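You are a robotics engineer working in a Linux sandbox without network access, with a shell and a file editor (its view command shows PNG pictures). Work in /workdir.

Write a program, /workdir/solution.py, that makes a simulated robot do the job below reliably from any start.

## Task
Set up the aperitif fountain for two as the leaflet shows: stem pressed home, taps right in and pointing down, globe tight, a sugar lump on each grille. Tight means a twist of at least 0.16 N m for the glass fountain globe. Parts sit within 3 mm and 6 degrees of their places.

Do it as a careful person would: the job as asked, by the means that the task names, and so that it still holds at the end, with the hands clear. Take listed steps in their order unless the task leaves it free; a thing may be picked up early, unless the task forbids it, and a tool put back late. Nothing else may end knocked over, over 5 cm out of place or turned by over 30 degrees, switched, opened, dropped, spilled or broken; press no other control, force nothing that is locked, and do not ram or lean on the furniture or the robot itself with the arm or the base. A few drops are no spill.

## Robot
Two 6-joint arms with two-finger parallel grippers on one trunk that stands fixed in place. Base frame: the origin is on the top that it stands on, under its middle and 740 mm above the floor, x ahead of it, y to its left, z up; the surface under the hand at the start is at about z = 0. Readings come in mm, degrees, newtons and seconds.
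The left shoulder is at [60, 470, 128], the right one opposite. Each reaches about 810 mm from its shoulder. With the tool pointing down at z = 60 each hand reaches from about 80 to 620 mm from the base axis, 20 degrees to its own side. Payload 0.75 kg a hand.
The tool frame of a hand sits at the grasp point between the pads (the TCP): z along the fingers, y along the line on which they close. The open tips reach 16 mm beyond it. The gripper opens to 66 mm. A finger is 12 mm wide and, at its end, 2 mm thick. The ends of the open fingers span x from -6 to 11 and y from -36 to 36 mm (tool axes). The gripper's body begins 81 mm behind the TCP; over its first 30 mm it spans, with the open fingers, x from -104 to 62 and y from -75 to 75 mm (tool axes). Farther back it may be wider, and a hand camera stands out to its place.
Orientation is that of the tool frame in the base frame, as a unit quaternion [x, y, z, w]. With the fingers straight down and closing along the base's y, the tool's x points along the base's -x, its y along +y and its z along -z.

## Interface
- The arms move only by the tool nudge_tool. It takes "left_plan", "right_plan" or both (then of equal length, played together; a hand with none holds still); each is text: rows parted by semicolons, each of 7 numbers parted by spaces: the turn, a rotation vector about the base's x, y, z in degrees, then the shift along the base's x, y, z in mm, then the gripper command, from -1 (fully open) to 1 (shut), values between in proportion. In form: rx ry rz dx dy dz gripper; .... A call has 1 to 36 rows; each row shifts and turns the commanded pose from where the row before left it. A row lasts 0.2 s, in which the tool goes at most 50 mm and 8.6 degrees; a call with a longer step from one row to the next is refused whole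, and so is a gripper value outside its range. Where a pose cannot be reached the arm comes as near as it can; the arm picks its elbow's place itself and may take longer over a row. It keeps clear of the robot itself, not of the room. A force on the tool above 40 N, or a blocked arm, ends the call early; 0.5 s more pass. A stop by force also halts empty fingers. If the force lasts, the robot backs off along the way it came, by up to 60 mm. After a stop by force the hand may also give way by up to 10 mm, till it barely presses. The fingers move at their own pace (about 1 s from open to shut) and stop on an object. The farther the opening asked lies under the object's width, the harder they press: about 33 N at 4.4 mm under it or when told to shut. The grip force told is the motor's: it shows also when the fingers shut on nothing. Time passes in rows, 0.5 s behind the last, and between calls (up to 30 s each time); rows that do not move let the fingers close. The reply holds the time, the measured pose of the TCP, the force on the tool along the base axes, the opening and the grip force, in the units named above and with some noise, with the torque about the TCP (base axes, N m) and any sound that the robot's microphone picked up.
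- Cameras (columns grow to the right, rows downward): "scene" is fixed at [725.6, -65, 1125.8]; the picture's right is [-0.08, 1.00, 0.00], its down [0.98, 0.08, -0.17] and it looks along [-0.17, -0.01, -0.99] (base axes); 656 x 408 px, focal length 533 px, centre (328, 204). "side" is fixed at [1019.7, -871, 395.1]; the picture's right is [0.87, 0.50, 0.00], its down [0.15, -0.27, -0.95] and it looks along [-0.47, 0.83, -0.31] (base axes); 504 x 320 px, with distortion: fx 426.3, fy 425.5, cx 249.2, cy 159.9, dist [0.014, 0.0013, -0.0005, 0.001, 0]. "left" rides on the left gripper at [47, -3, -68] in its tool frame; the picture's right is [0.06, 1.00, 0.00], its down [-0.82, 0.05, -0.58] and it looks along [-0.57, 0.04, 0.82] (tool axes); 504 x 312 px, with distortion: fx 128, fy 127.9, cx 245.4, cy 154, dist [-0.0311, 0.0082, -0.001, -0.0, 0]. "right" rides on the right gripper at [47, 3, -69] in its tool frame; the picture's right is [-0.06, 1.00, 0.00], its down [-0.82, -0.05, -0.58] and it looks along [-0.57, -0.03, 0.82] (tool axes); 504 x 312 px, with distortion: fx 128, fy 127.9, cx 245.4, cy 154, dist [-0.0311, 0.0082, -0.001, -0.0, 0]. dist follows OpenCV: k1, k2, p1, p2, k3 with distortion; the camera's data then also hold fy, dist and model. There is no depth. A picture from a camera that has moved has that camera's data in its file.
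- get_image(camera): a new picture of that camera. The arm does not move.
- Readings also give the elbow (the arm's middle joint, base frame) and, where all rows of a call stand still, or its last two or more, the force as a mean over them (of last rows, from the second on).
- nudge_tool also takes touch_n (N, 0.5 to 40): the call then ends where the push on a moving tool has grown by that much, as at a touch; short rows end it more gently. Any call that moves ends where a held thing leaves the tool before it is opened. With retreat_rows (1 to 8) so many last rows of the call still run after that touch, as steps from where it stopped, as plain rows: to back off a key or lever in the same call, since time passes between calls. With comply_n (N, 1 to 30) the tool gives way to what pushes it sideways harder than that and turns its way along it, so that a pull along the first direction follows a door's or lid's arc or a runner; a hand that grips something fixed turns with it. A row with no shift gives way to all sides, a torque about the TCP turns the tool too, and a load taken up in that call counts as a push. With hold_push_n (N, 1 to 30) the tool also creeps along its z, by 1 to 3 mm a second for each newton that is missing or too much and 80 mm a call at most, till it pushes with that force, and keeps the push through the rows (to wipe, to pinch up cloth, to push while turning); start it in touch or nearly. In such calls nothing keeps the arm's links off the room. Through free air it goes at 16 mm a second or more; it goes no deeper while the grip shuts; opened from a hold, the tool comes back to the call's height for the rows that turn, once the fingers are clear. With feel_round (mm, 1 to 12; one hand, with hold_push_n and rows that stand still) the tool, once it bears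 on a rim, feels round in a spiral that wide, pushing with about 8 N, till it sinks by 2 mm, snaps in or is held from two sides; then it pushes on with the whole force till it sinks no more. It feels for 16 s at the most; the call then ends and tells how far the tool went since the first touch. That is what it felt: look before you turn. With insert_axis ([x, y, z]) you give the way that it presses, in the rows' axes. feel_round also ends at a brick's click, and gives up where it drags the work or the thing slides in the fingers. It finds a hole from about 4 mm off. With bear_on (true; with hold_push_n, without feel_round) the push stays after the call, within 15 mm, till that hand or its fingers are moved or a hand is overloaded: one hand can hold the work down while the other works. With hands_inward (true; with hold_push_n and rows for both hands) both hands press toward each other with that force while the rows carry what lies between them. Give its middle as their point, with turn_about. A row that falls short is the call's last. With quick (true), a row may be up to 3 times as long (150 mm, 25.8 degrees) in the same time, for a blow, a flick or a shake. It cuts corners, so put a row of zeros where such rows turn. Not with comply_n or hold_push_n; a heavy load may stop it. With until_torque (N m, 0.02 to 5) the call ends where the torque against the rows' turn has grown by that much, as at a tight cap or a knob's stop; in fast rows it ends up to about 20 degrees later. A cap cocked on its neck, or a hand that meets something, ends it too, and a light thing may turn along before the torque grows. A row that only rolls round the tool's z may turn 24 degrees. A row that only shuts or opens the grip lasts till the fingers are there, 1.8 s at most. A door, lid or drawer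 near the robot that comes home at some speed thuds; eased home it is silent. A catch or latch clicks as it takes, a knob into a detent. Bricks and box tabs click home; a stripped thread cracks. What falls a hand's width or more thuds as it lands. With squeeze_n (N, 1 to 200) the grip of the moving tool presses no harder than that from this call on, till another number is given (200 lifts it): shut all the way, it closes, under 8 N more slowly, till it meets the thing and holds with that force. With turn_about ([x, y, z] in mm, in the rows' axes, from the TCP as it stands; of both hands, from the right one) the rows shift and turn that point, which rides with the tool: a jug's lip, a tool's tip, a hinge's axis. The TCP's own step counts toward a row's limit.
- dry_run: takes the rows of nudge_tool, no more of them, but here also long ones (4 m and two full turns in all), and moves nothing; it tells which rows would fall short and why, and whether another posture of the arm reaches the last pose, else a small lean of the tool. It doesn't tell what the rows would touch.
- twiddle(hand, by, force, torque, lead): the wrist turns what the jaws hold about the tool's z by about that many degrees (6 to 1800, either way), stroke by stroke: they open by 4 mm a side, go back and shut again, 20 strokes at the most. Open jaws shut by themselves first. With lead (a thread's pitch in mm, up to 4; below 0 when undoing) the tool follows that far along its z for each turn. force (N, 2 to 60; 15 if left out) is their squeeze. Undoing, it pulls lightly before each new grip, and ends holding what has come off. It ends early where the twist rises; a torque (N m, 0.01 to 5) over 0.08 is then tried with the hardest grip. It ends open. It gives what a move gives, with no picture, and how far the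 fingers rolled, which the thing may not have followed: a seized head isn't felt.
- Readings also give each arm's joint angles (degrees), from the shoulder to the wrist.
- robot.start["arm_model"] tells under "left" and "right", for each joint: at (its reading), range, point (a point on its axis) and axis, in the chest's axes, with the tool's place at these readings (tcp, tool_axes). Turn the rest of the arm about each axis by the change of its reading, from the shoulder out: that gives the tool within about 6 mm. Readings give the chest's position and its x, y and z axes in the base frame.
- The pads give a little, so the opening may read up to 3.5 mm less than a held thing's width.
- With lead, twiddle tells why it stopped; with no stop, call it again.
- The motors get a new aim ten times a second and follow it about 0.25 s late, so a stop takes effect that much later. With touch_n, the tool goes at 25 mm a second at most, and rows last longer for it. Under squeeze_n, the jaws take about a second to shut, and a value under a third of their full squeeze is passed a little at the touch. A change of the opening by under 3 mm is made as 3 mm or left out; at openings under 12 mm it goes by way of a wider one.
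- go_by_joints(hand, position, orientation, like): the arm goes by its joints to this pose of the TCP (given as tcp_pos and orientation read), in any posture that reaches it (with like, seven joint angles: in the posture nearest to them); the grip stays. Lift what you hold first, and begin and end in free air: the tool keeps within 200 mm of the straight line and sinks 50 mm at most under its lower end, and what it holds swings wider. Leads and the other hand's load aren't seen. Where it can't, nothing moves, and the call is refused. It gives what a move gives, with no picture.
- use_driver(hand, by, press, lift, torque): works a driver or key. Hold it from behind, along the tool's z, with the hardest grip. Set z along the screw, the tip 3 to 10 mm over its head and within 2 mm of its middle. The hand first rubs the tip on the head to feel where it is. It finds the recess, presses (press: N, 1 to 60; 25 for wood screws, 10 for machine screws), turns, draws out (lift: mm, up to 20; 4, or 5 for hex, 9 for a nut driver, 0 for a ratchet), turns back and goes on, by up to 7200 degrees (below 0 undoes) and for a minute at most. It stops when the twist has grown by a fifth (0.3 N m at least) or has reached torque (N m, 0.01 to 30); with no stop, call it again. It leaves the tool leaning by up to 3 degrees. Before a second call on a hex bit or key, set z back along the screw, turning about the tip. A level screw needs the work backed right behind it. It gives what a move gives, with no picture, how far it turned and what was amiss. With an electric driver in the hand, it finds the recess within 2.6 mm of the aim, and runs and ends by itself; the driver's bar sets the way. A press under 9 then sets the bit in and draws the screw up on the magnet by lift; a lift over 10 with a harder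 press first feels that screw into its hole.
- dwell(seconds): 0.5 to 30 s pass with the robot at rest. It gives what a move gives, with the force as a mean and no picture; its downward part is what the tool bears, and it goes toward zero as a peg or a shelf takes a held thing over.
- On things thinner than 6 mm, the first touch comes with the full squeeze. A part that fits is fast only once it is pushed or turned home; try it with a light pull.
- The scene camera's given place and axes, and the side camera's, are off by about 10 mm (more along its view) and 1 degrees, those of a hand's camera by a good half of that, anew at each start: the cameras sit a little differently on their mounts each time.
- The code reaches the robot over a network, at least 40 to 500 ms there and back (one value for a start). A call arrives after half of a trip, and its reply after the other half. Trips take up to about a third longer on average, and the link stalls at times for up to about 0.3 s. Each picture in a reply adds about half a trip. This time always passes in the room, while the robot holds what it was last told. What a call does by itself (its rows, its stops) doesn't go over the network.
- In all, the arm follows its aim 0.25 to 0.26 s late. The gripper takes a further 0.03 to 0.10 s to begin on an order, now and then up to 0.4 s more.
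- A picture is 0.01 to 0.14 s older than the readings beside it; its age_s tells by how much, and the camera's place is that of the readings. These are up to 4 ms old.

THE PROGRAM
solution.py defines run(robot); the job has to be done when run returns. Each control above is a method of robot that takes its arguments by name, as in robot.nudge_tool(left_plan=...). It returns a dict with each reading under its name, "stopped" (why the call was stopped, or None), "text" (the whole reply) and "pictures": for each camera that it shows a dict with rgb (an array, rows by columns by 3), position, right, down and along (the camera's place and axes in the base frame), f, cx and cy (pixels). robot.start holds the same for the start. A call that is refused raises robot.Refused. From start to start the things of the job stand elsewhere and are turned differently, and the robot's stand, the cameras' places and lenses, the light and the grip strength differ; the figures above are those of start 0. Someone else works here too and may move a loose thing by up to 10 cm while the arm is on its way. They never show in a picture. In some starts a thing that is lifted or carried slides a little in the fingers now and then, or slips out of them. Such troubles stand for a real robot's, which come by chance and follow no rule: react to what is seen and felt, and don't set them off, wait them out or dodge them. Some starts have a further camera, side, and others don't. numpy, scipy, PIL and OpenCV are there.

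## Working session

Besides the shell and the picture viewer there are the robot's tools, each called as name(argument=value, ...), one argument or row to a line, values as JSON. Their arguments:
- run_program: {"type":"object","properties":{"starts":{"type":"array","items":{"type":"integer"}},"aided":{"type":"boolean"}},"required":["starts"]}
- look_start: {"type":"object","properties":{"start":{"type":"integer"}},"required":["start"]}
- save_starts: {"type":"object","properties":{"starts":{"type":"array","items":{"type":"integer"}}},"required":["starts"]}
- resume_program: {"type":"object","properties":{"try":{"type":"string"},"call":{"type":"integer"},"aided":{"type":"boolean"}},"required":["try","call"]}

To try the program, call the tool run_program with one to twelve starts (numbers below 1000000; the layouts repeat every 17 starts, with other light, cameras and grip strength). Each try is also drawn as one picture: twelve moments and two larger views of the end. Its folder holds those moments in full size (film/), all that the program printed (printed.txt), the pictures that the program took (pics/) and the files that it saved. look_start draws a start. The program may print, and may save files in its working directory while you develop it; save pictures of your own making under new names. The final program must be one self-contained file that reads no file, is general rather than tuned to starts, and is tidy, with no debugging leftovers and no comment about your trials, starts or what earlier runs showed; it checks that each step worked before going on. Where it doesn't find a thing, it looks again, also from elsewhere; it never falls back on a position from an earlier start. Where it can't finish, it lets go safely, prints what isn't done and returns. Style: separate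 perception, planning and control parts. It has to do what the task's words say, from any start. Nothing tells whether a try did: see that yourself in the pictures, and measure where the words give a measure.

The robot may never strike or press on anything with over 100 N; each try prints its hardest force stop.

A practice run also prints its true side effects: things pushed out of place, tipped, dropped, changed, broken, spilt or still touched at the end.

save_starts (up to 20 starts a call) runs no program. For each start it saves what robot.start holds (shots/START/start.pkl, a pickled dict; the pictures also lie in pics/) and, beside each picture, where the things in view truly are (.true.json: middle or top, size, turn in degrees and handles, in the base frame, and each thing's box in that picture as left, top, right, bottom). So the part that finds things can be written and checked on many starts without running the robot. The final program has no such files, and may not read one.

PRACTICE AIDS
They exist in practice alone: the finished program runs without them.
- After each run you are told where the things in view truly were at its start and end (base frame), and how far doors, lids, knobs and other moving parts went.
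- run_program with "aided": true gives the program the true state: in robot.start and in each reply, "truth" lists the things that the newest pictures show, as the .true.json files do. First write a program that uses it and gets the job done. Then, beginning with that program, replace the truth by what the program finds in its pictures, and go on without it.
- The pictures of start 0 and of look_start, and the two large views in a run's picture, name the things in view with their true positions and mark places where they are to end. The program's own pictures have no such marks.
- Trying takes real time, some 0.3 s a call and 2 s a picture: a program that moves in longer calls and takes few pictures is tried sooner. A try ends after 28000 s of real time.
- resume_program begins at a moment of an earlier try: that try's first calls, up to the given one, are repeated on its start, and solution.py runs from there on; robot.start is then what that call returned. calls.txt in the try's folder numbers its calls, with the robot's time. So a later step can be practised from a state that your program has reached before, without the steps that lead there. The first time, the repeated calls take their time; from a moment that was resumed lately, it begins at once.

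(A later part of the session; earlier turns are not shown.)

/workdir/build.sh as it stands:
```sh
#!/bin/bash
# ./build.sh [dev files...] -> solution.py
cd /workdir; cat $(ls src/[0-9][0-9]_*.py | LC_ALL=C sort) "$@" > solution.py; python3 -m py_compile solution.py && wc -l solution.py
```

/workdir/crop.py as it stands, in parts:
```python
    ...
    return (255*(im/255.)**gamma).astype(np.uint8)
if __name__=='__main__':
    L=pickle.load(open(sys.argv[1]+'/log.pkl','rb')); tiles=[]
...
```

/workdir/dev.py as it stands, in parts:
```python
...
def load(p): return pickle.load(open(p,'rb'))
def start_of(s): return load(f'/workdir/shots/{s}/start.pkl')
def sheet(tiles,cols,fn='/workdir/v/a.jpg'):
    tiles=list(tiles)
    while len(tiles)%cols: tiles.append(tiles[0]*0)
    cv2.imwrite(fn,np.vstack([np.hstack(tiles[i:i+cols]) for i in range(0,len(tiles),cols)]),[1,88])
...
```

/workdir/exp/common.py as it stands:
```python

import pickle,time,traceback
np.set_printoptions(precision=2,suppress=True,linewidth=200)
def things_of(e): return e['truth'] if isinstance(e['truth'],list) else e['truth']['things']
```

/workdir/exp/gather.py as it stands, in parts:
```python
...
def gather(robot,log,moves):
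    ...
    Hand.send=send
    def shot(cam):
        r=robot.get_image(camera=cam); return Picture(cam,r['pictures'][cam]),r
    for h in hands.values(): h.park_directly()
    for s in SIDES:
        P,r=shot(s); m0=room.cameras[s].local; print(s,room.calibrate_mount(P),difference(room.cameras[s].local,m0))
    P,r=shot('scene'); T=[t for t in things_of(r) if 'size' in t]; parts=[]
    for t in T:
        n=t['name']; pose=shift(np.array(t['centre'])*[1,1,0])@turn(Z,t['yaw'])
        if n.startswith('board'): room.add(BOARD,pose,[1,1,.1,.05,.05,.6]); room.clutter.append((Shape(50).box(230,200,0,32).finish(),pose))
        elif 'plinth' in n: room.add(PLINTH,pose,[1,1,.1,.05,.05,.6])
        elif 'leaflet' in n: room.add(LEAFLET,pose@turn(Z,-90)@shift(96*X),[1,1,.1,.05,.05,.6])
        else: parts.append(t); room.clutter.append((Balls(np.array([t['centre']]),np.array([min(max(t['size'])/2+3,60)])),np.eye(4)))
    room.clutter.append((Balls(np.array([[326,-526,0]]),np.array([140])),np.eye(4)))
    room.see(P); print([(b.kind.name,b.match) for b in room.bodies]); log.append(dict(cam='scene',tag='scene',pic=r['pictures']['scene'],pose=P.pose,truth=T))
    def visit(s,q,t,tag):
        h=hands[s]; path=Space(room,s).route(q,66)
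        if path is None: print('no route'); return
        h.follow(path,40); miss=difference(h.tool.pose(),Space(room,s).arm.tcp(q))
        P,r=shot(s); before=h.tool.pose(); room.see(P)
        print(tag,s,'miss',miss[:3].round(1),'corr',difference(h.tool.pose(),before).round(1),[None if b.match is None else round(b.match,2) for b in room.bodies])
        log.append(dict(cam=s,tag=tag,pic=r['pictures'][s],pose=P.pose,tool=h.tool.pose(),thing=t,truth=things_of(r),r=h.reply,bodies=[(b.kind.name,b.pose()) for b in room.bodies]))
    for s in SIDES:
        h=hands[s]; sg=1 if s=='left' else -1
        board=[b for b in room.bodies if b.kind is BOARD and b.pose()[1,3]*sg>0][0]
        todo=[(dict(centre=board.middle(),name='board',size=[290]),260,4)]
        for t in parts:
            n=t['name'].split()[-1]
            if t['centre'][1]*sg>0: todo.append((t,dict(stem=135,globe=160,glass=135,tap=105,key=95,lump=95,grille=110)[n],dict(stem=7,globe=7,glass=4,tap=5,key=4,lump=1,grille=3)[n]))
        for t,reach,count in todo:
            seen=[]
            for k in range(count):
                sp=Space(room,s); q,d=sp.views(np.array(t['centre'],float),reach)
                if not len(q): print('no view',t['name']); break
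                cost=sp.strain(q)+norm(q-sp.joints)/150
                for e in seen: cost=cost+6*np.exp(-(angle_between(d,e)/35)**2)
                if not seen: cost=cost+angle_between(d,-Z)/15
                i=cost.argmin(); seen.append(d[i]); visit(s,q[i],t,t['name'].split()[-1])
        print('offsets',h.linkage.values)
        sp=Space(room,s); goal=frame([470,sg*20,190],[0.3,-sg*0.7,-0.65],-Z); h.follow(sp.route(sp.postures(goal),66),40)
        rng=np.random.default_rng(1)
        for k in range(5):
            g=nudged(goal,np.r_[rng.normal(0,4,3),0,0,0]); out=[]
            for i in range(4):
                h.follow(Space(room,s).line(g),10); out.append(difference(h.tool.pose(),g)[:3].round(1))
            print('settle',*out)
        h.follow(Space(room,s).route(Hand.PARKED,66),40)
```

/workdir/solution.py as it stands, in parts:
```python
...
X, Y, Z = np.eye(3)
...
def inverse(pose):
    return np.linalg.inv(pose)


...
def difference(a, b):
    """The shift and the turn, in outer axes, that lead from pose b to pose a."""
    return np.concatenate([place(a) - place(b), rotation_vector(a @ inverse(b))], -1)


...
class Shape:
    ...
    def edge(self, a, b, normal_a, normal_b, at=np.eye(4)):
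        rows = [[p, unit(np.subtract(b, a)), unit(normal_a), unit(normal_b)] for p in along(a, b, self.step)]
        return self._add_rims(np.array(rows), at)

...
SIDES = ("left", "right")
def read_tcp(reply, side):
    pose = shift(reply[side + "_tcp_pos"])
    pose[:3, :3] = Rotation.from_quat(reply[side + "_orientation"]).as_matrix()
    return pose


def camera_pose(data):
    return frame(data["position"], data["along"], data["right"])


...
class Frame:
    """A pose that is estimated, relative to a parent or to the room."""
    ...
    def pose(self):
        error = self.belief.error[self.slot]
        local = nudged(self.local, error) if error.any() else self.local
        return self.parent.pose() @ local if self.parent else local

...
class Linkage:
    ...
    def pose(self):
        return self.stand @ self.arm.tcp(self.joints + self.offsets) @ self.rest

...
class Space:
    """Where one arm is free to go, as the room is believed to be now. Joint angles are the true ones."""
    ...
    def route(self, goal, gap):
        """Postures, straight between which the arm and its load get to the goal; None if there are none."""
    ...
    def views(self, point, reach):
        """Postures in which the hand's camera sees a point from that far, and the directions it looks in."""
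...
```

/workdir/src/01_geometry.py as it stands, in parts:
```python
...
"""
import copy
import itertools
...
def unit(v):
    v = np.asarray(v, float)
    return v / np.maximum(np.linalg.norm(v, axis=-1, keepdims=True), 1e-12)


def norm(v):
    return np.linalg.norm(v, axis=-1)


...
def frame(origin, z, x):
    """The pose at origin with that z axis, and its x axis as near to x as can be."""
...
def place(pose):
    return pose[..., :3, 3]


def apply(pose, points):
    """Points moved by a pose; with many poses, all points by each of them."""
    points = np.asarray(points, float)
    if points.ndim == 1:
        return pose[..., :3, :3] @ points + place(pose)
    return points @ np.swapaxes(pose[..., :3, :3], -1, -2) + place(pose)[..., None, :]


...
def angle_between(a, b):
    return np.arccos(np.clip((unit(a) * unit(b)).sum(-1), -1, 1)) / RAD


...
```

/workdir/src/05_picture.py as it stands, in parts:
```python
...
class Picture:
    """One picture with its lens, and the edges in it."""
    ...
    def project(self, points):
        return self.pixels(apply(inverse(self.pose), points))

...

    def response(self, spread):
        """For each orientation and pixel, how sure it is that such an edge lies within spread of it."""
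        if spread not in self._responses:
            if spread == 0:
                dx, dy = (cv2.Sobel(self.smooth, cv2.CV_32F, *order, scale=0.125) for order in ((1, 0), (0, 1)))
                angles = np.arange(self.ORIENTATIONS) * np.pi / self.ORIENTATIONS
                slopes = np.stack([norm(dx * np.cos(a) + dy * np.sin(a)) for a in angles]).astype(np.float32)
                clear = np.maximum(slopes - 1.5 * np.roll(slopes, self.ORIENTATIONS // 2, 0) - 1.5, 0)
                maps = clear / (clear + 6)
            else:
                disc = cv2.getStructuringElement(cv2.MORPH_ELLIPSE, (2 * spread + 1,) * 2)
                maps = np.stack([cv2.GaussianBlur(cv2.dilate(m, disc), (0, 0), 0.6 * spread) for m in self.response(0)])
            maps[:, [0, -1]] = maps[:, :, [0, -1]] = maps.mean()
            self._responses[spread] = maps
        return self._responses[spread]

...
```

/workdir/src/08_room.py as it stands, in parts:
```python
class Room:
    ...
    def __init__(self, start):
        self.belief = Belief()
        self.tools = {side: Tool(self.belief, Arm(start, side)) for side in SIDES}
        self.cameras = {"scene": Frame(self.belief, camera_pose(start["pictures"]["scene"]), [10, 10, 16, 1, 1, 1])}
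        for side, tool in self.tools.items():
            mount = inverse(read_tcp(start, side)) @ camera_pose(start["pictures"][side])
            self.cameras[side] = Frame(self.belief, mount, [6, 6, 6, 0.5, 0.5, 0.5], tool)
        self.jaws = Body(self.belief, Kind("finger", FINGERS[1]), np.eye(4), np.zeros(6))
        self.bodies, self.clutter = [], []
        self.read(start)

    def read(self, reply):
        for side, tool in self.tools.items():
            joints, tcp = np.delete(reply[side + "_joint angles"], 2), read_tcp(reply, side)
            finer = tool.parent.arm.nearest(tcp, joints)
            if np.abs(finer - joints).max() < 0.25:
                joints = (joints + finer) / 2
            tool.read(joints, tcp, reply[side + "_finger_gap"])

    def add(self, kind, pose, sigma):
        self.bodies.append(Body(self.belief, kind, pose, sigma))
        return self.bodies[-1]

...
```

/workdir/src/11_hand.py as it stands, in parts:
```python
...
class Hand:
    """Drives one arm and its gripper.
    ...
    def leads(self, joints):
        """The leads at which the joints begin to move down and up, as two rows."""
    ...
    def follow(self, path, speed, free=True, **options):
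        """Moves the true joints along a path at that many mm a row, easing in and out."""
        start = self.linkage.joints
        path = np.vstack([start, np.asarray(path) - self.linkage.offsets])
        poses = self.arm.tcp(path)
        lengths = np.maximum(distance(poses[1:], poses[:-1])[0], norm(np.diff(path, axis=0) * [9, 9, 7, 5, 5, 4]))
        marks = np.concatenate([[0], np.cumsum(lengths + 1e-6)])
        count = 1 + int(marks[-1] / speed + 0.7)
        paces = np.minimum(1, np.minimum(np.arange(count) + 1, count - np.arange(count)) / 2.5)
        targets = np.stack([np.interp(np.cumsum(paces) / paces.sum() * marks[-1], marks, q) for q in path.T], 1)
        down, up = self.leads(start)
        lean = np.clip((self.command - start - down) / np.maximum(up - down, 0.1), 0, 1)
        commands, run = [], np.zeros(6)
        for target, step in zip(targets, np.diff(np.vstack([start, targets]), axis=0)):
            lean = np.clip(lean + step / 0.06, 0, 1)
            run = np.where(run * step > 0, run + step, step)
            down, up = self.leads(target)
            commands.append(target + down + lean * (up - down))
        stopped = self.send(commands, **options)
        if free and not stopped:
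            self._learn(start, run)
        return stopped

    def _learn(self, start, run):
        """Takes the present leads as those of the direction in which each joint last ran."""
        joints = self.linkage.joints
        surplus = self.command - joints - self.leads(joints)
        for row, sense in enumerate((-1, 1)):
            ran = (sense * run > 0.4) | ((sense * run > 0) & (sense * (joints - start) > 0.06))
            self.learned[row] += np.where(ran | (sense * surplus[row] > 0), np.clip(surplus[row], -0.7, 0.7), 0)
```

```bash
cd /workdir
python3 - <<'E'
p='/workdir/exp/gather.py'; s=open(p).read()
s=s.replace("np.array([min(max(t['size'])/2+3,60)])","np.array([min(max(t['size'])/2*0.8,45)])")
s=s.replace("sp=Space(room,s); q,d=sp.views(np.array(t['centre'],float),reach)\n","sp=Space(room,s)\n                for more in range(0,80,10):\n                    q,d=sp.views(np.array(t['centre'],float),reach+more)\n                    if len(q)>40: break\n")
s=s.replace("dict(stem=7,globe=7,glass=4,tap=5,key=4,lump=1,grille=3)","dict(stem=9,globe=8,glass=5,tap=7,key=6,lump=2,grille=3)")
s=s[:s.index("        sp=Space(room,s); goal=frame")]+"        h.follow(Space(room,s).route(Hand.PARKED,66),40)\n"
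s=s.replace("print(tag,s,'miss',miss[:3].round(1),'corr',difference(h.tool.pose(),before).round(1),[None if b.match is None else round(b.match,2) for b in room.bodies])","pass")
s=s.replace("    def shot(cam):\n        r=robot.get_image(camera=cam); return","    def shot(cam):\n        r=robot.get_image(camera=cam); room.read_camera(cam,r['pictures'][cam]); return")
open(p,'w').write(s)
p='/workdir/src/08_room.py'; s=open(p).read()
s=s.replace('''        for side, tool in self.tools.items():
            mount = inverse(read_tcp(start, side)) @ camera_pose(start["pictures"][side])
            self.cameras[side] = Frame(self.belief, mount, [6, 6, 6, 0.5, 0.5, 0.5], tool)
''','''        self.mounts = {side: inverse(read_tcp(start, side)) @ camera_pose(start["pictures"][side]) for side in SIDES}
        for side, tool in self.tools.items():
            self.cameras[side] = Frame(self.belief, self.mounts[side], [6, 6, 6, 0.5, 0.5, 0.5], tool)
''').replace('''    def add(self''','''    def read_camera(self, camera, data):
        """A hand's picture tells where that hand has crept to since the last readings."""
        if camera in SIDES:
            linkage = self.tools[camera].parent
            linkage.read(linkage.joints, camera_pose(data) @ inverse(self.mounts[camera]))

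    def add(self''')
open(p,'w').write(s)
p='/workdir/src/11_hand.py'; s=open(p).read()
s=s[:s.index("    def _learn")]+'''    def _learn(self, run):
        """Moves the leads of the direction in which each joint last ran toward the present ones."""
        joints = self.linkage.joints
        surplus = self.command - joints - self.leads(joints)
        for row, sense in enumerate((-1, 1)):
            ran = (sense * run > 0.4) | (sense * surplus[row] > 0)
            self.learned[row] += np.where(ran, np.clip(surplus[row], -0.8, 0.8) * [0.5, 0.7, 0.45, 0.3, 0.3, 0.3], 0)
'''
s=s.replace("self._learn(start, run)","self._learn(run)")
open(p,'w').write(s)
E
./build.sh exp/common.py exp/gather.py; python3 -c "
exec(open('/workdir/dev.py').read())
np.set_printoptions(precision=6); s=start_of(0); print(s['pictures']['left']['position'],s['pictures']['left']['along'])"; python3 tools_show.py 11 5
```

```text
1200 solution.py
[299.2  77.9 287. ] [ 0.5687  0.0439 -0.8214]
--- 11
  le fountain plinth [502, 6, 19] yaw -158 tilt 0 
  aperitif glass     [538, -162, 49] yaw 147 tilt 0 
  sugar grille       [641, -291, 16] yaw 124 tilt 0 
  sugar lump         [592, -372, 14] yaw -178 tilt 0 
  brass fountain tap [551, -293, 28] yaw -86 tilt 1 
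  black tap key      [543, -425, 23] yaw -151 tilt 0 
  aperitif glass     [704, 232, 23] yaw 91 tilt 92 
  sugar grille       [596, 380, 16] yaw 147 tilt 0 
  sugar lump         [535, 463, 14] yaw -65 tilt 0 
  brass fountain tap [506, 268, 18] yaw -114 tilt 15 
  black tap key      [518, 350, 23] yaw 160 tilt 0 
  fountain stem      [392, 234, 20] yaw 116 tilt 89 
  ass fountain globe [284, -273, 44] yaw -59 tilt 103 
  f fountain leaflet [180, 97, 133] yaw 93 tilt 0 
  with fountain stem [485, 351, 15] yaw 92 tilt 0 
  ith fountain globe [527, -302, 15] yaw 94 tilt 0 
--- 5
  le fountain plinth [534, 84, 19] yaw 16 tilt 0 
  aperitif glass     [356, -52, 45] yaw 99 tilt 15 
  sugar grille       [643, -242, 16] yaw 15 tilt 0 
  sugar lump         [596, -333, 14] yaw -88 tilt 0 
  brass fountain tap [486, -288, 18] yaw -45 tilt 15 
  black tap key      [483, -144, 23] yaw -129 tilt 0 
  aperitif glass     [610, 265, 49] yaw -18 tilt 0 
  sugar grille       [655, 358, 14] yaw -77 tilt 18 
  sugar lump         [586, 424, 14] yaw -42 tilt 0 
  brass fountain tap [518, 377, 18] yaw -112 tilt 15 
  black tap key      [396, 252, 15] yaw -7 tilt 0 
  fountain stem      [374, 320, 19] yaw -123 tilt 95 
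  ass fountain globe [278, -172, 44] yaw 52 tilt 103 
  f fountain leaflet [178, 139, 133] yaw 89 tilt 0 
   {'name': 'striped t-shirt', 'centre': [326.0, -476.0, 31.0], 'corners': [[229.0, -440.0, 17.0], [318.0, -587.0, 49.0], [425.0, -450.0, 13.0], [351.0, -362.0, 3.0]], 'top_z': 96.0, 'own_corners': [[292.0, -448.0, 2.0], [350.0, -459.0, 1.0], [412.0, -444.0, 1.0], [278.0, -513.0, 1.0]], 'lies_open': 0.2, 'neck': [391.0, -495.0, 19.0]}
  with fountain stem [512, 405, 15] yaw 90 tilt 0 
```

run_program(
  starts=[3,5],
  aided=true,
)

```text
start 3: the program ran to its end; ended at 465 s after 160 calls; force stops 0; side effects: none; picture: runs/011_start3/film.png
truly, at the start (base frame, mm): marble fountain plinth middle [447.0, 36.0, 19.0], turned -12.0 degrees; aperitif glass middle [512.0, -185.0, 49.0], turned 60.0 degrees; sugar grille middle [639.0, -171.0, 16.0], turned 79.0 degrees; sugar lump middle [595.0, -369.0, 14.0], turned 131.0 degrees; brass fountain tap middle [537.0, -297.0, 28.0], turned -90.0 degrees; black tap key middle [516.0, -478.0, 8.0], turned -10.0 degrees; aperitif glass middle [493.0, 183.0, 49.0], turned 4.0 degrees; sugar grille middle [618.0, 289.0, 16.0], turned 176.0 degrees; sugar lump middle [589.0, 454.0, 11.0], turned 140.0 degrees; brass fountain tap middle [484.0, 411.0, 18.0], turned -60.0 degrees; black tap key middle [577.0, 334.0, 16.0], turned 103.0 degrees; fountain stem middle [404.0, 315.0, 20.0], turned 100.0 degrees; glass fountain globe middle [391.0, -180.0, 60.0], turned 124.0 degrees; striped t-shirt middle [326.0, -576.0, 31.0], its own corners (two of the hem, then the upper outer ends) [[292.0, -548.0, 2.0], [350.0, -559.0, 1.0], [412.0, -544.0, 1.0], [278.0, -613.0, 1.0]], the middle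 of its top edge [390.0, -595.0, 19.0], 20% lying open; aperitif fountain leaflet middle [193.0, -32.0, 133.0], turned 91.0 degrees; board with fountain stem middle [514.0, 305.0, 15.0], turned 87.0 degrees
truly, at the end (base frame, mm): marble fountain plinth middle [447.0, 36.0, 19.0], turned -12.0 degrees; aperitif glass middle [512.0, -185.0, 49.0], turned 60.0 degrees; sugar grille middle [639.0, -171.0, 16.0], turned 79.0 degrees; sugar lump middle [595.0, -369.0, 14.0], turned 131.0 degrees; brass fountain tap middle [537.0, -297.0, 28.0], turned -90.0 degrees; black tap key middle [516.0, -478.0, 8.0], turned -10.0 degrees; aperitif glass middle [493.0, 183.0, 49.0], turned 4.0 degrees; sugar grille middle [618.0, 289.0, 16.0], turned 176.0 degrees; sugar lump middle [589.0, 454.0, 11.0], turned 140.0 degrees; brass fountain tap middle [484.0, 411.0, 18.0], turned -60.0 degrees; black tap key middle [577.0, 334.0, 16.0], turned 103.0 degrees; fountain stem middle [414.0, 295.0, 20.0], turned 131.0 degrees; glass fountain globe middle [391.0, -180.0, 60.0], turned 124.0 degrees; striped t-shirt middle [326.0, -576.0, 31.0], its own corners (two of the hem, then the upper outer ends) [[292.0, -548.0, 2.0], [350.0, -559.0, 1.0], [412.0, -544.0, 1.0], [278.0, -613.0, 1.0]], the middle of its top edge [390.0, -595.0, 19.0], 20% lying open; board with fountain globe middle [512.0, -305.0, 15.0], turned 90.0 degrees; board with fountain stem middle [514.0, 305.0, 15.0], turned 87.0 degrees
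left True [ 0.21 -0.94 10.02 -0.26 -0.27  0.26]
right True [ 4.44 -2.58 -6.24  0.57 -0.11  0.12]
[('plinth', np.float64(0.6991164421536453)), ('board', np.float64(0.7290141241533423)), ('board', np.float64(0.6951593091793999))]
offsets [ -0.48   0.11   0.13   1.77  -3.67  -3.4  -11.63   2.9    2.28]
offsets [ 0.85  0.31 -0.12 -3.38 -0.54  3.46 -1.87  5.92  1.49]

start 5: the program ran to its end; ended at 229 s after 82 calls; force stops 0; side effects: none; picture: runs/011_start5/film.png
truly, at the start (base frame, mm): marble fountain plinth middle [534.0, 84.0, 19.0], turned 16.0 degrees; aperitif glass middle [356.0, -52.0, 45.0], turned 99.0 degrees; sugar grille middle [643.0, -242.0, 16.0], turned 15.0 degrees; sugar lump middle [596.0, -333.0, 14.0], turned -88.0 degrees; brass fountain tap middle [486.0, -288.0, 18.0], turned -45.0 degrees; black tap key middle [483.0, -144.0, 23.0], turned -129.0 degrees; aperitif glass middle [610.0, 265.0, 49.0], turned -18.0 degrees; sugar grille middle [655.0, 358.0, 14.0], turned -77.0 degrees; sugar lump middle [586.0, 424.0, 14.0], turned -42.0 degrees; brass fountain tap middle [518.0, 377.0, 18.0], turned -112.0 degrees; black tap key middle [396.0, 252.0, 15.0], turned -7.0 degrees; fountain stem middle [374.0, 320.0, 19.0], turned -123.0 degrees; glass fountain globe middle [278.0, -172.0, 44.0], turned 52.0 degrees; aperitif fountain leaflet middle [178.0, 139.0, 133.0], turned 89.0 degrees; striped t-shirt middle [326.0, -476.0, 31.0], its own corners (two of the hem, then the upper outer ends) [[292.0, -448.0, 2.0], [350.0, -459.0, 1.0], [412.0, -444.0, 1.0], [278.0, -513.0, 1.0]], the middle of its top edge [391.0, -495.0, 19.0], 20% lying open; board with fountain stem middle [512.0, 405.0, 15.0],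 turned 90.0 degrees
truly, at the end (base frame, mm): marble fountain plinth middle [534.0, 84.0, 19.0], turned 16.0 degrees; aperitif glass middle [356.0, -52.0, 45.0], turned 99.0 degrees; sugar grille middle [643.0, -242.0, 16.0], turned 15.0 degrees; sugar lump middle [596.0, -333.0, 14.0], turned -88.0 degrees; brass fountain tap middle [486.0, -288.0, 18.0], turned -45.0 degrees; black tap key middle [483.0, -144.0, 23.0], turned -129.0 degrees; aperitif glass middle [610.0, 265.0, 49.0], turned -18.0 degrees; sugar grille middle [655.0, 358.0, 14.0], turned -77.0 degrees; sugar lump middle [586.0, 424.0, 14.0], turned -42.0 degrees; brass fountain tap middle [518.0, 377.0, 18.0], turned -112.0 degrees; black tap key middle [396.0, 252.0, 15.0], turned -7.0 degrees; fountain stem middle [374.0, 320.0, 19.0], turned -123.0 degrees; glass fountain globe middle [278.0, -172.0, 44.0], turned 52.0 degrees; striped t-shirt middle [326.0, -476.0, 31.0], its own corners (two of the hem, then the upper outer ends) [[292.0, -448.0, 2.0], [350.0, -459.0, 1.0], [412.0, -444.0, 1.0], [278.0, -513.0, 1.0]], the middle of its top edge [391.0, -495.0, 19.0], 20% lying open; board with fountain stem middle [512.0, 405.0, 15.0], turned 90.0 degrees; aperitif fountain leaflet middle [178.0, 139.0, 133.0], turned 89.0 degrees
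left True [ 3.44  4.62 -8.66  0.09 -0.24 -0.1 ]
right True [-3.41  6.84  4.14 -0.13  0.59  0.1 ]
[('plinth', np.float64(0.7336689304020512)), ('board', np.float64(0.7116449322777013)), ('leaflet', None)]
offsets [ 0.13  0.07  0.24 -1.59  1.69  1.94  6.84 -3.25  2.03]
Traceback (most recent call last):
  File "solution.py", line 1148, in run
    try: gather(robot,log,moves)
         ~~~~~~^^^^^^^^^^^^^^^^^
  File "solution.py", line 1182, in gather
    board=[b for b in room.bodies if b.kind is BOARD and b.pose()[1,3]*sg>0][0]
          ~~~~~~~~~~~~~~~~~~~~~~~~~~~~~~~~~~~~~~~~~~~~~~~~~~~~~~~~~~~~~~~~~~^^^
IndexError: list index out of range
```

```bash
ls /workdir/runs
```

```text
002_start0
003_start16
004_start3
005_start16
006_start16
007_start0
008_start2
009_start3
010_start2
011_start3
011_start5
```

```bash
cd /workdir; cat > t1.py <<'E'
exec(open('/workdir/dev.py').read())
def rect(e,c,half,size=300,label=''):
    """virtual pinhole looking at c, upright"""
    P=Picture(e['cam'],e['pic']); P.pose=e['pose']; eye=place(P.pose); d=norm(c-eye); V=frame(eye,c-eye,np.cross(c-eye,Z))
    g=(np.stack(np.meshgrid(np.arange(size),np.arange(size)),-1)/size-0.5)*2*half
    uv=P.project(apply(V,np.concatenate([g,np.full((size,size,1),d)],-1).reshape(-1,3))).reshape(size,size,2).astype(np.float32)
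    im=cv2.remap(P.rgb[...,::-1],uv,None,cv2.INTER_CUBIC); im=np.ascontiguousarray((255*(np.clip(im,0,255)/255)**0.85).astype(np.uint8))
    cv2.putText(im,label+' %d %d'%(d,angle_between(eye-c,Z)),(4,16),0,0.5,(0,0,255),1); return im
if __name__=='__main__':
  t=[]
  for run in sys.argv[3:]:
    L,_=load('runs/%s/log.pkl'%run)
    for i,e in enumerate(L):
        if e['tag'] in sys.argv[1].split(','):
            t.append(rect(e,np.array(e['thing']['centre'],float),max(e['thing']['size'])*0.7,int(sys.argv[2]),str(i)))
  sheet(t,1900//int(sys.argv[2]))
E
cp t1.py rect.py; python3 rect.py glass,globe 310 011_start3 011_start5
```

```text
(no output)
```

View /workdir/v/a.jpg

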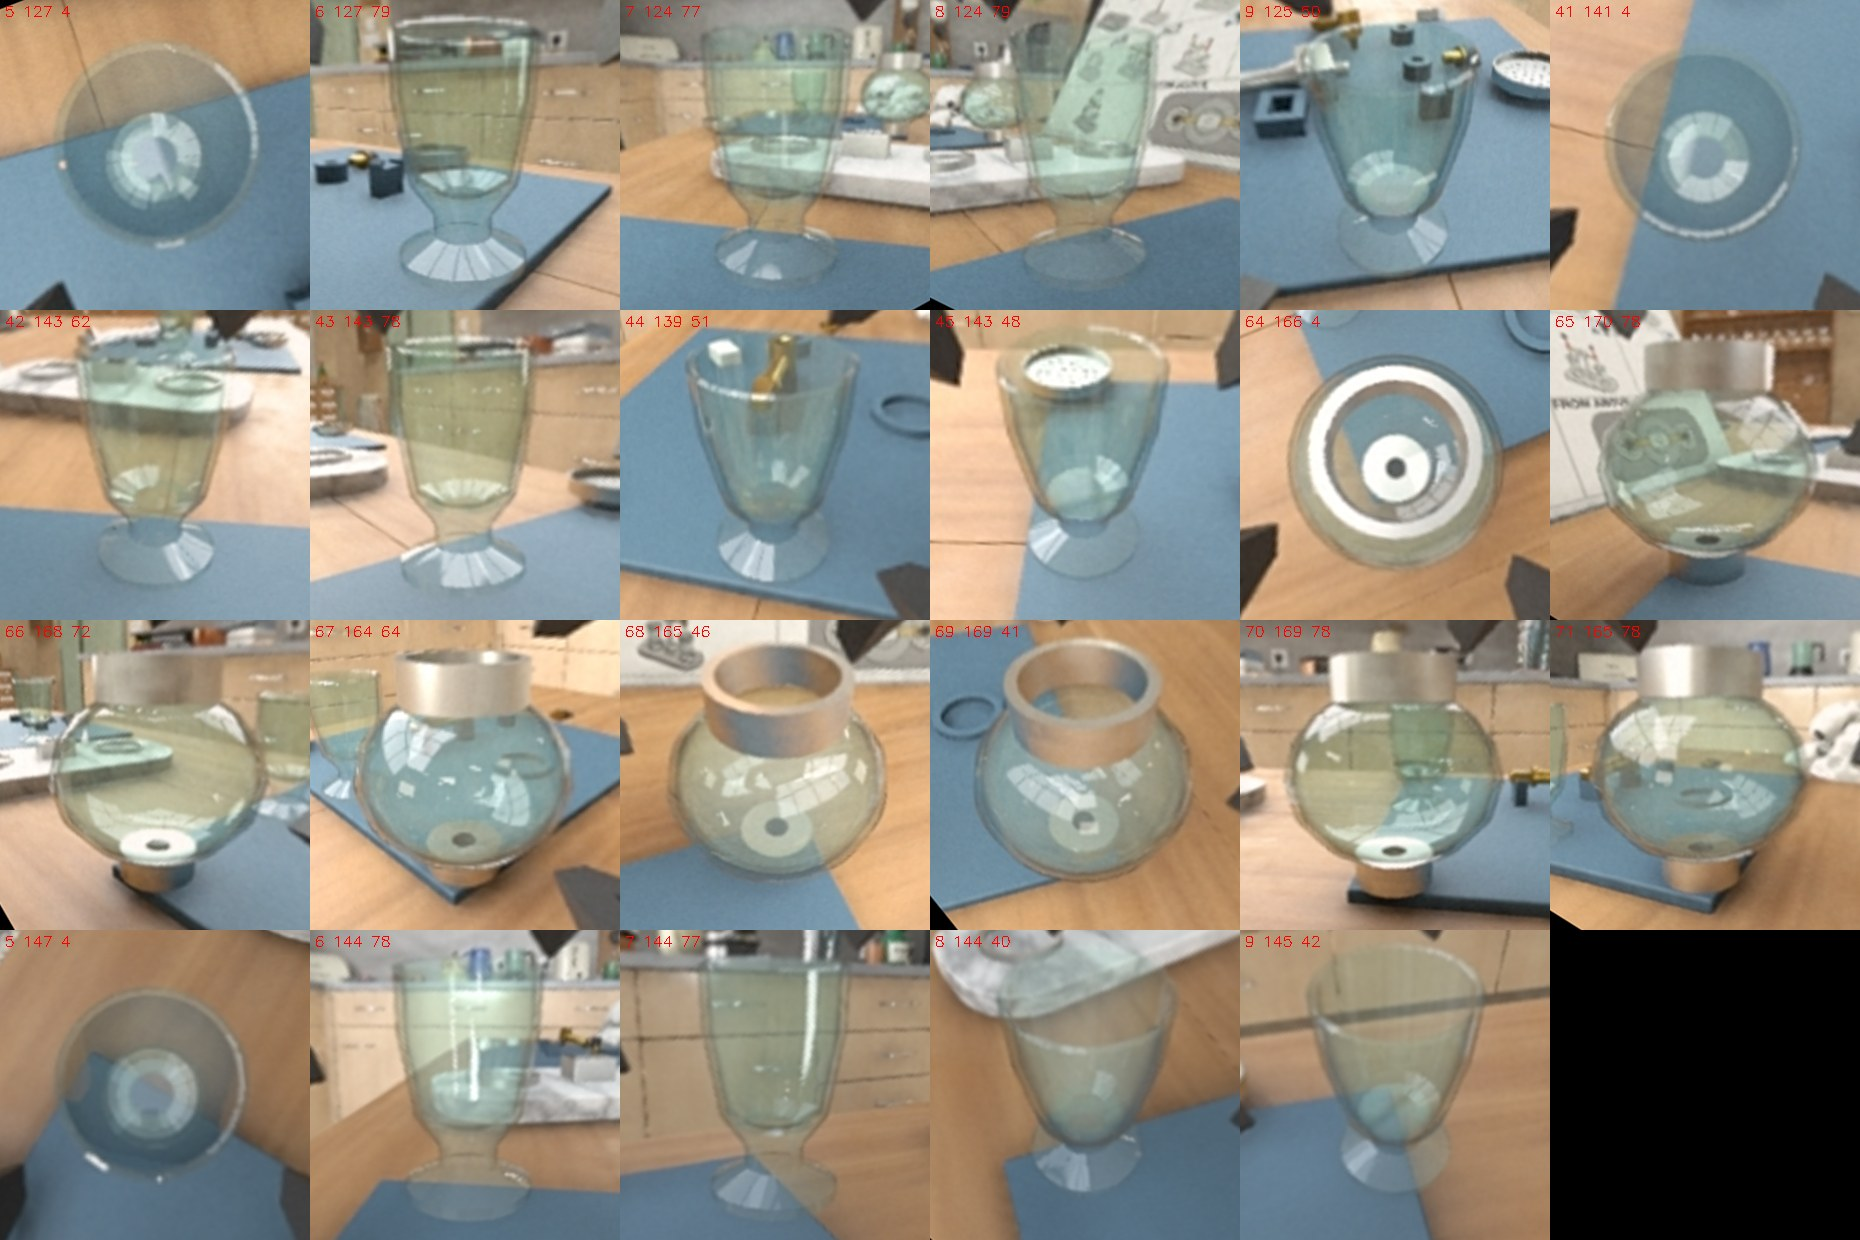

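```bash
cd /workdir; python3 rect.py tap,key 235 011_start3 011_start5; cp v/a.jpg v/b.jpg;  python3 rect.py stem,grille 310 011_start3 011_start5
```

```text
(no output)
```

View /workdir/v/b.jpg

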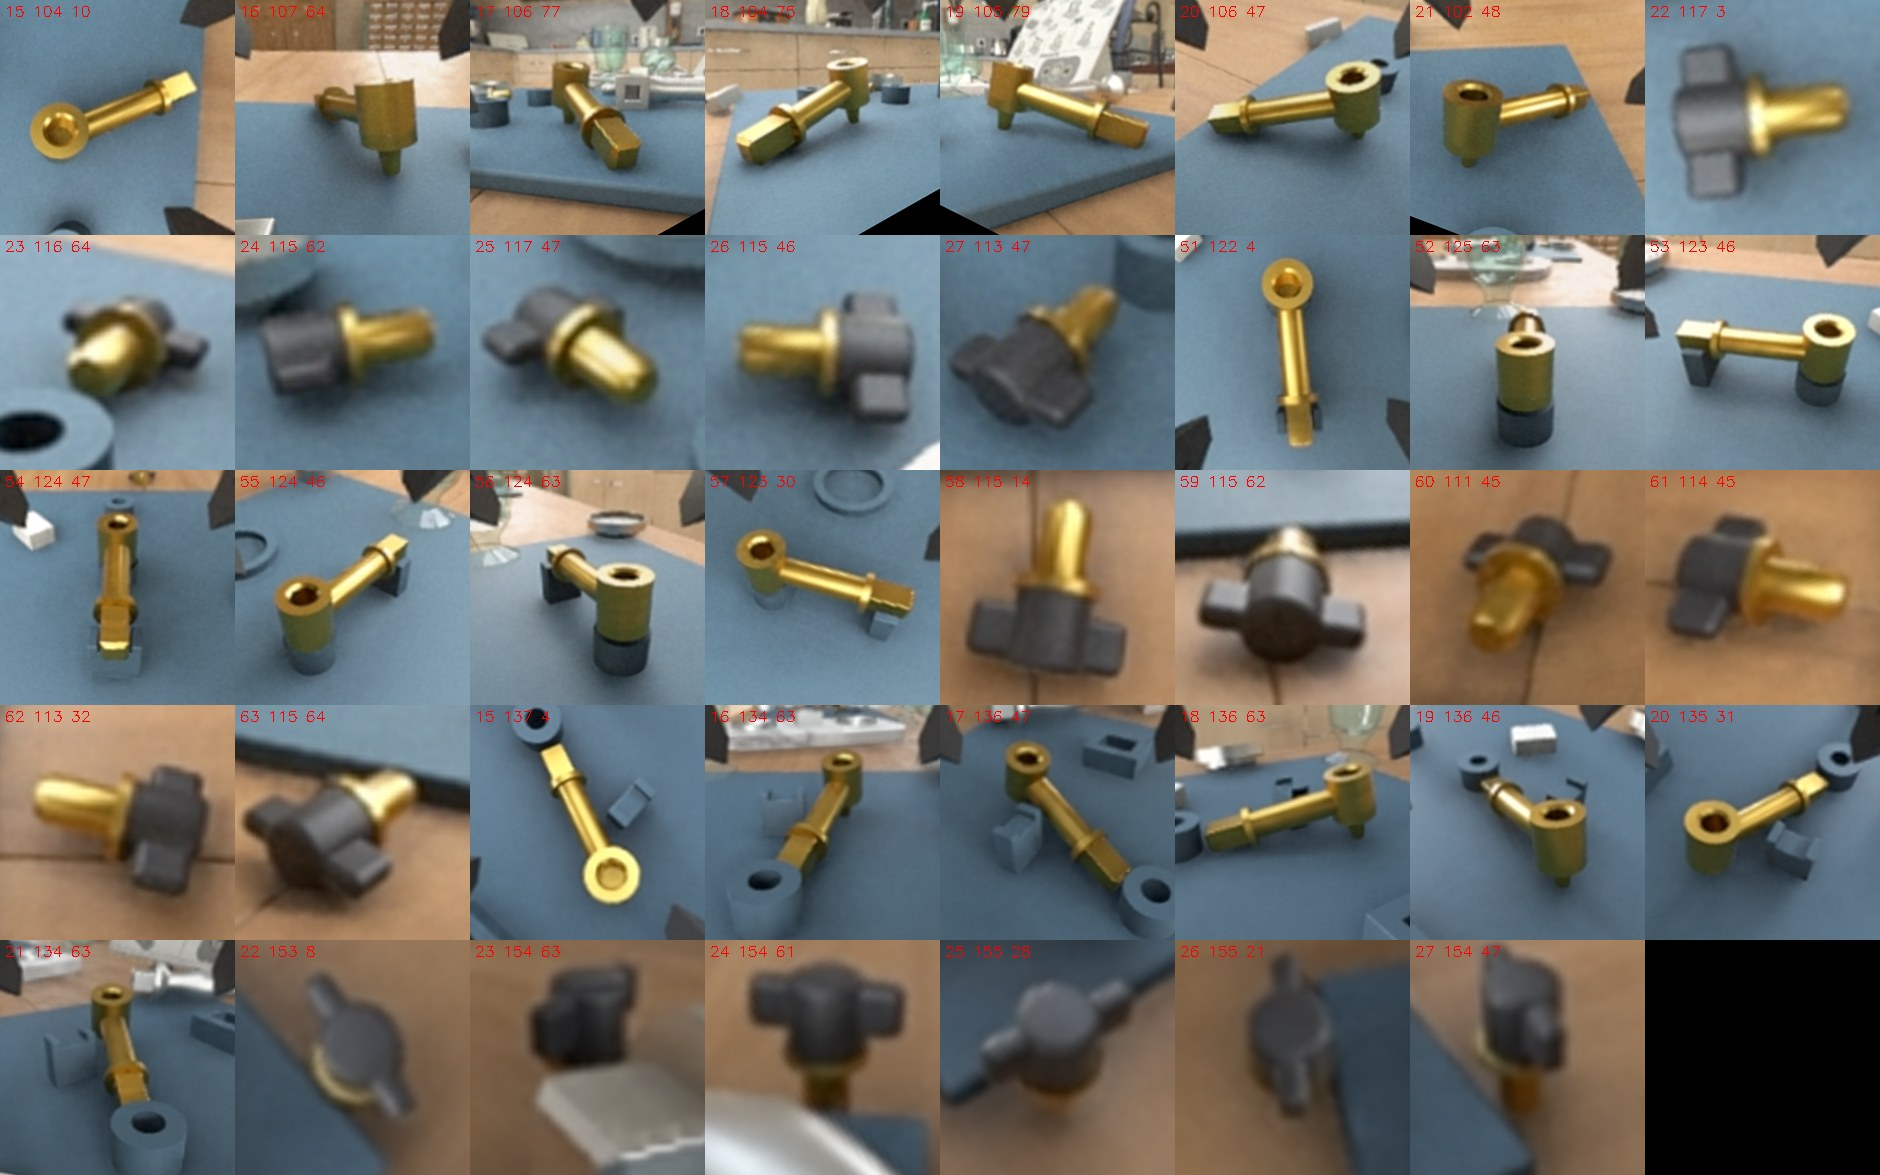

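View /workdir/v/a.jpg

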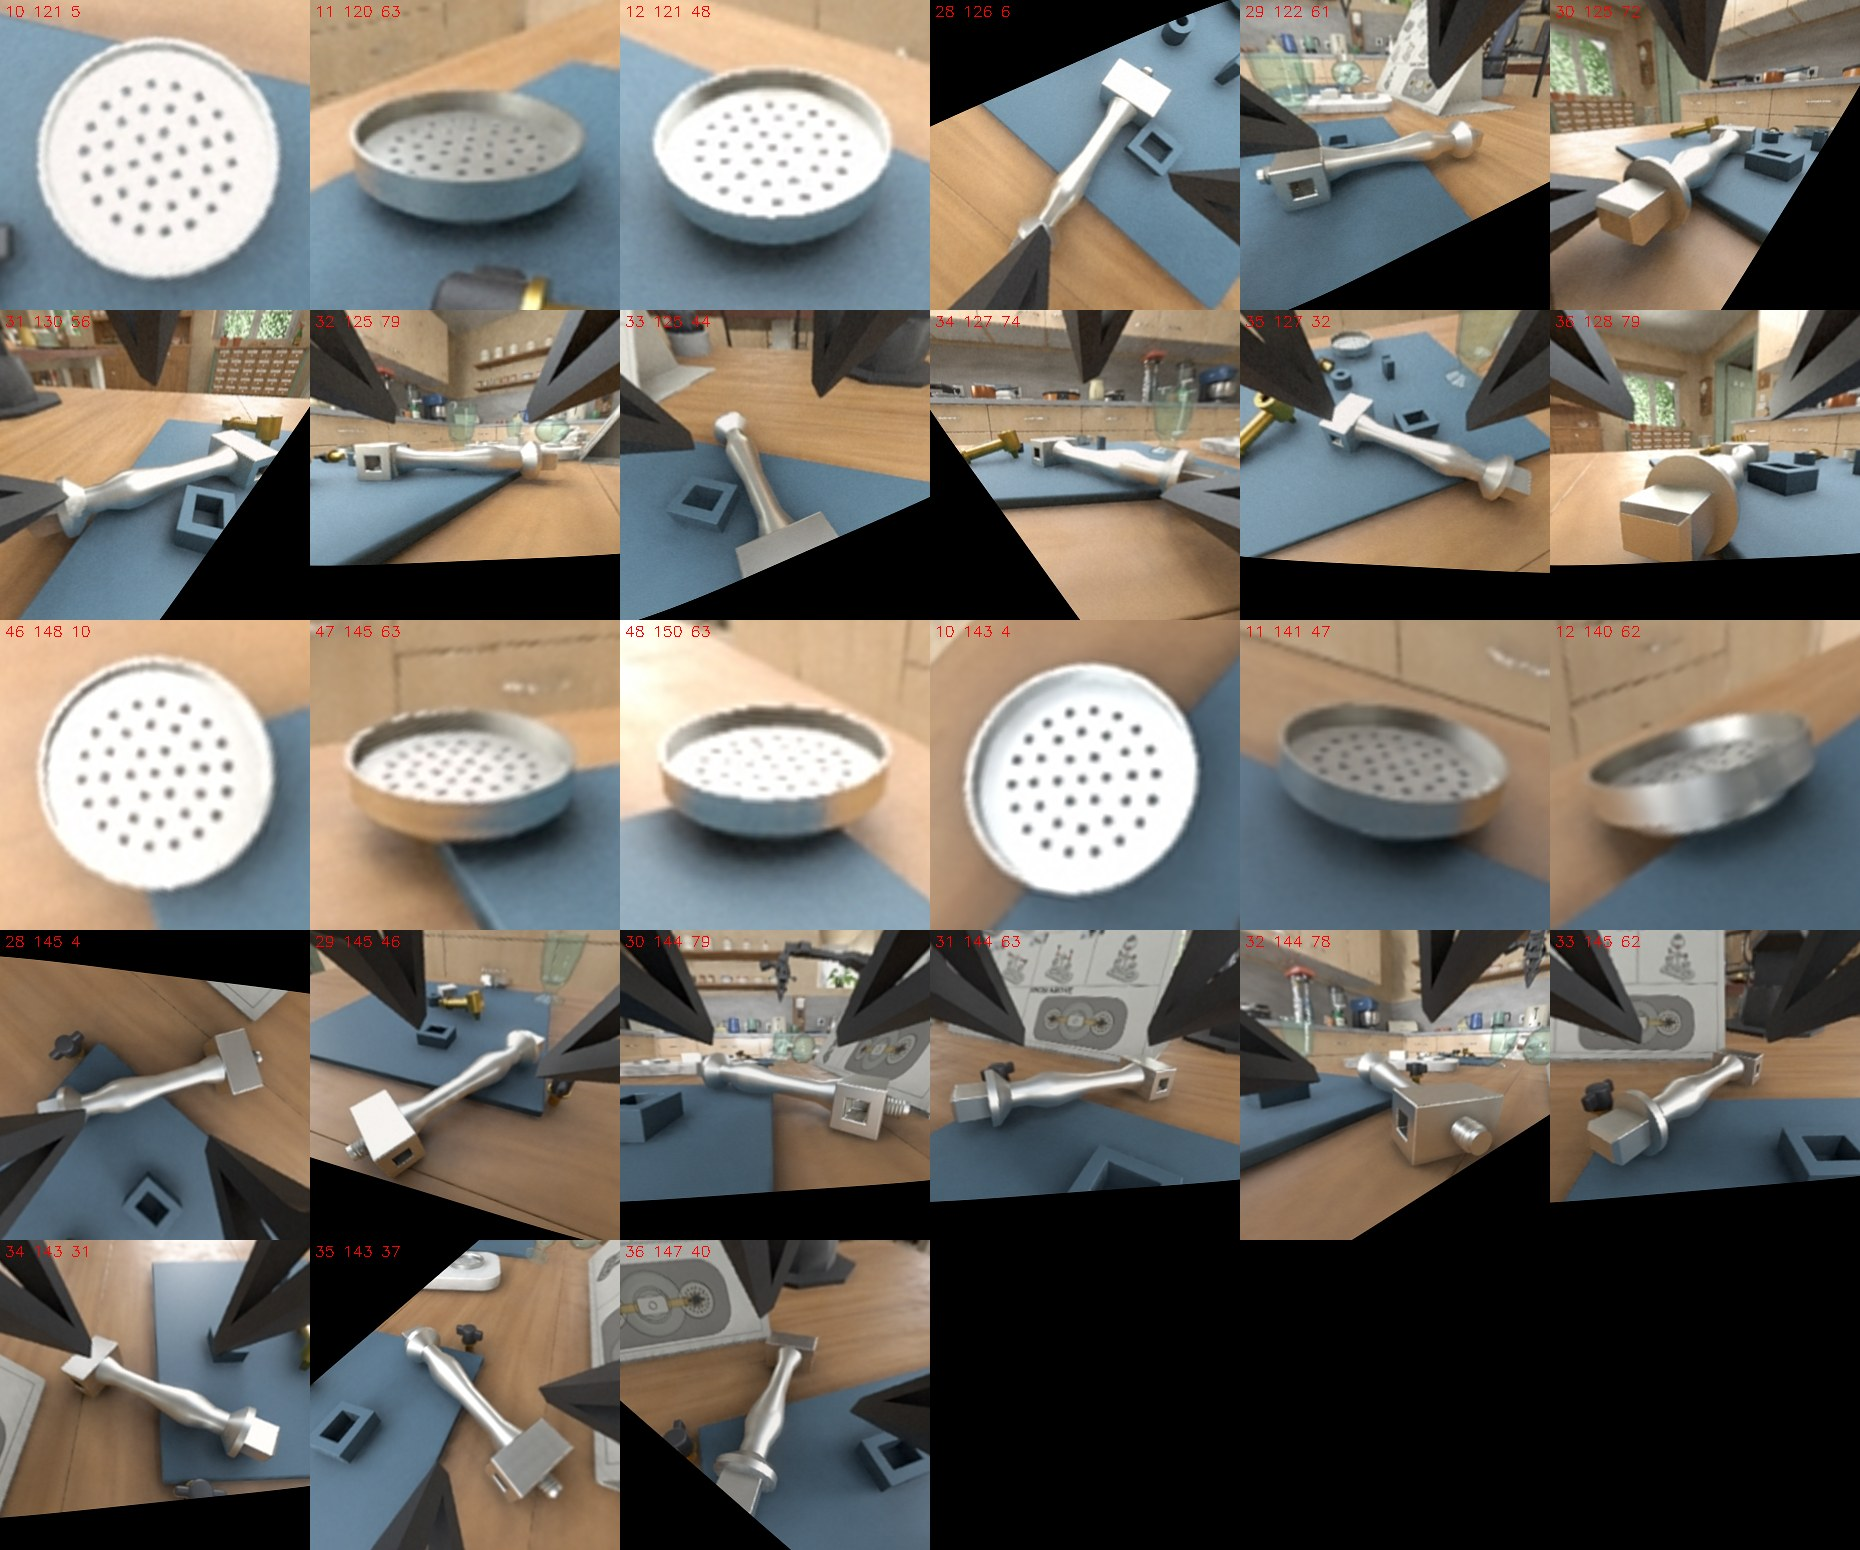

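```bash
cd /workdir; python3 - <<'E'
p='/workdir/src/05_picture.py'; s=open(p).read()
s=s.replace('''    def response(self, spread):''','''    @functools.cached_property
    def tints(self):
        """Two maps that do not depend on brightness: warmth (wood 1, board -1, grey 0) and greenness."""
        rgb = cv2.GaussianBlur(self.rgb, (0, 0), 0.8) + 1
        shares = (rgb / rgb.sum(2, keepdims=True))[::2, ::2].reshape(-1, 3)
        redness, lit = shares[:, 0] - shares[:, 2], rgb[::2, ::2].max(2).ravel() > 70
        wood, blue = (np.median(np.vstack([shares[lit & chosen], [usual] * 60]), 0) for chosen, usual in (
            (redness > 0.13, (0.45, 0.33, 0.22)), (redness < -0.09, (0.24, 0.34, 0.42))))
        mix = rgb @ np.linalg.inv([wood, blue, unit(np.cross(blue, wood))])
        total = np.maximum(mix[..., 0] + mix[..., 1], 1)
        return ((mix[..., 0] - mix[..., 1]) / total).astype(np.float32), (mix[..., 2] / total).astype(np.float32)

    def response(self, spread):''')
open(p,'w').write(s)
E
sed -i 's/^import copy/import copy\nimport functools/' src/01_geometry.py
cat > t1.py <<'E'
exec(open('/workdir/dev.py').read())
t=[]
for run,ii in (('011_start3',(0,5,15,22,28,64)),('011_start5',(0,5,22))):
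    L,_=load('runs/%s/log.pkl'%run)
    for i in ii:
        e=L[i]; P=Picture(e['cam'],e['pic']); w,g=P.tints
        ims=[P.rgb[...,::-1],np.dstack([128+100*w]*3),np.dstack([128+g*4000]*3)]
        t.append(np.vstack([cv2.resize(np.clip(a,0,255).astype(np.uint8),(378,234)) for a in ims]))
sheet(t,5)
E
python3 t1.py
```

```text
(no output)
```

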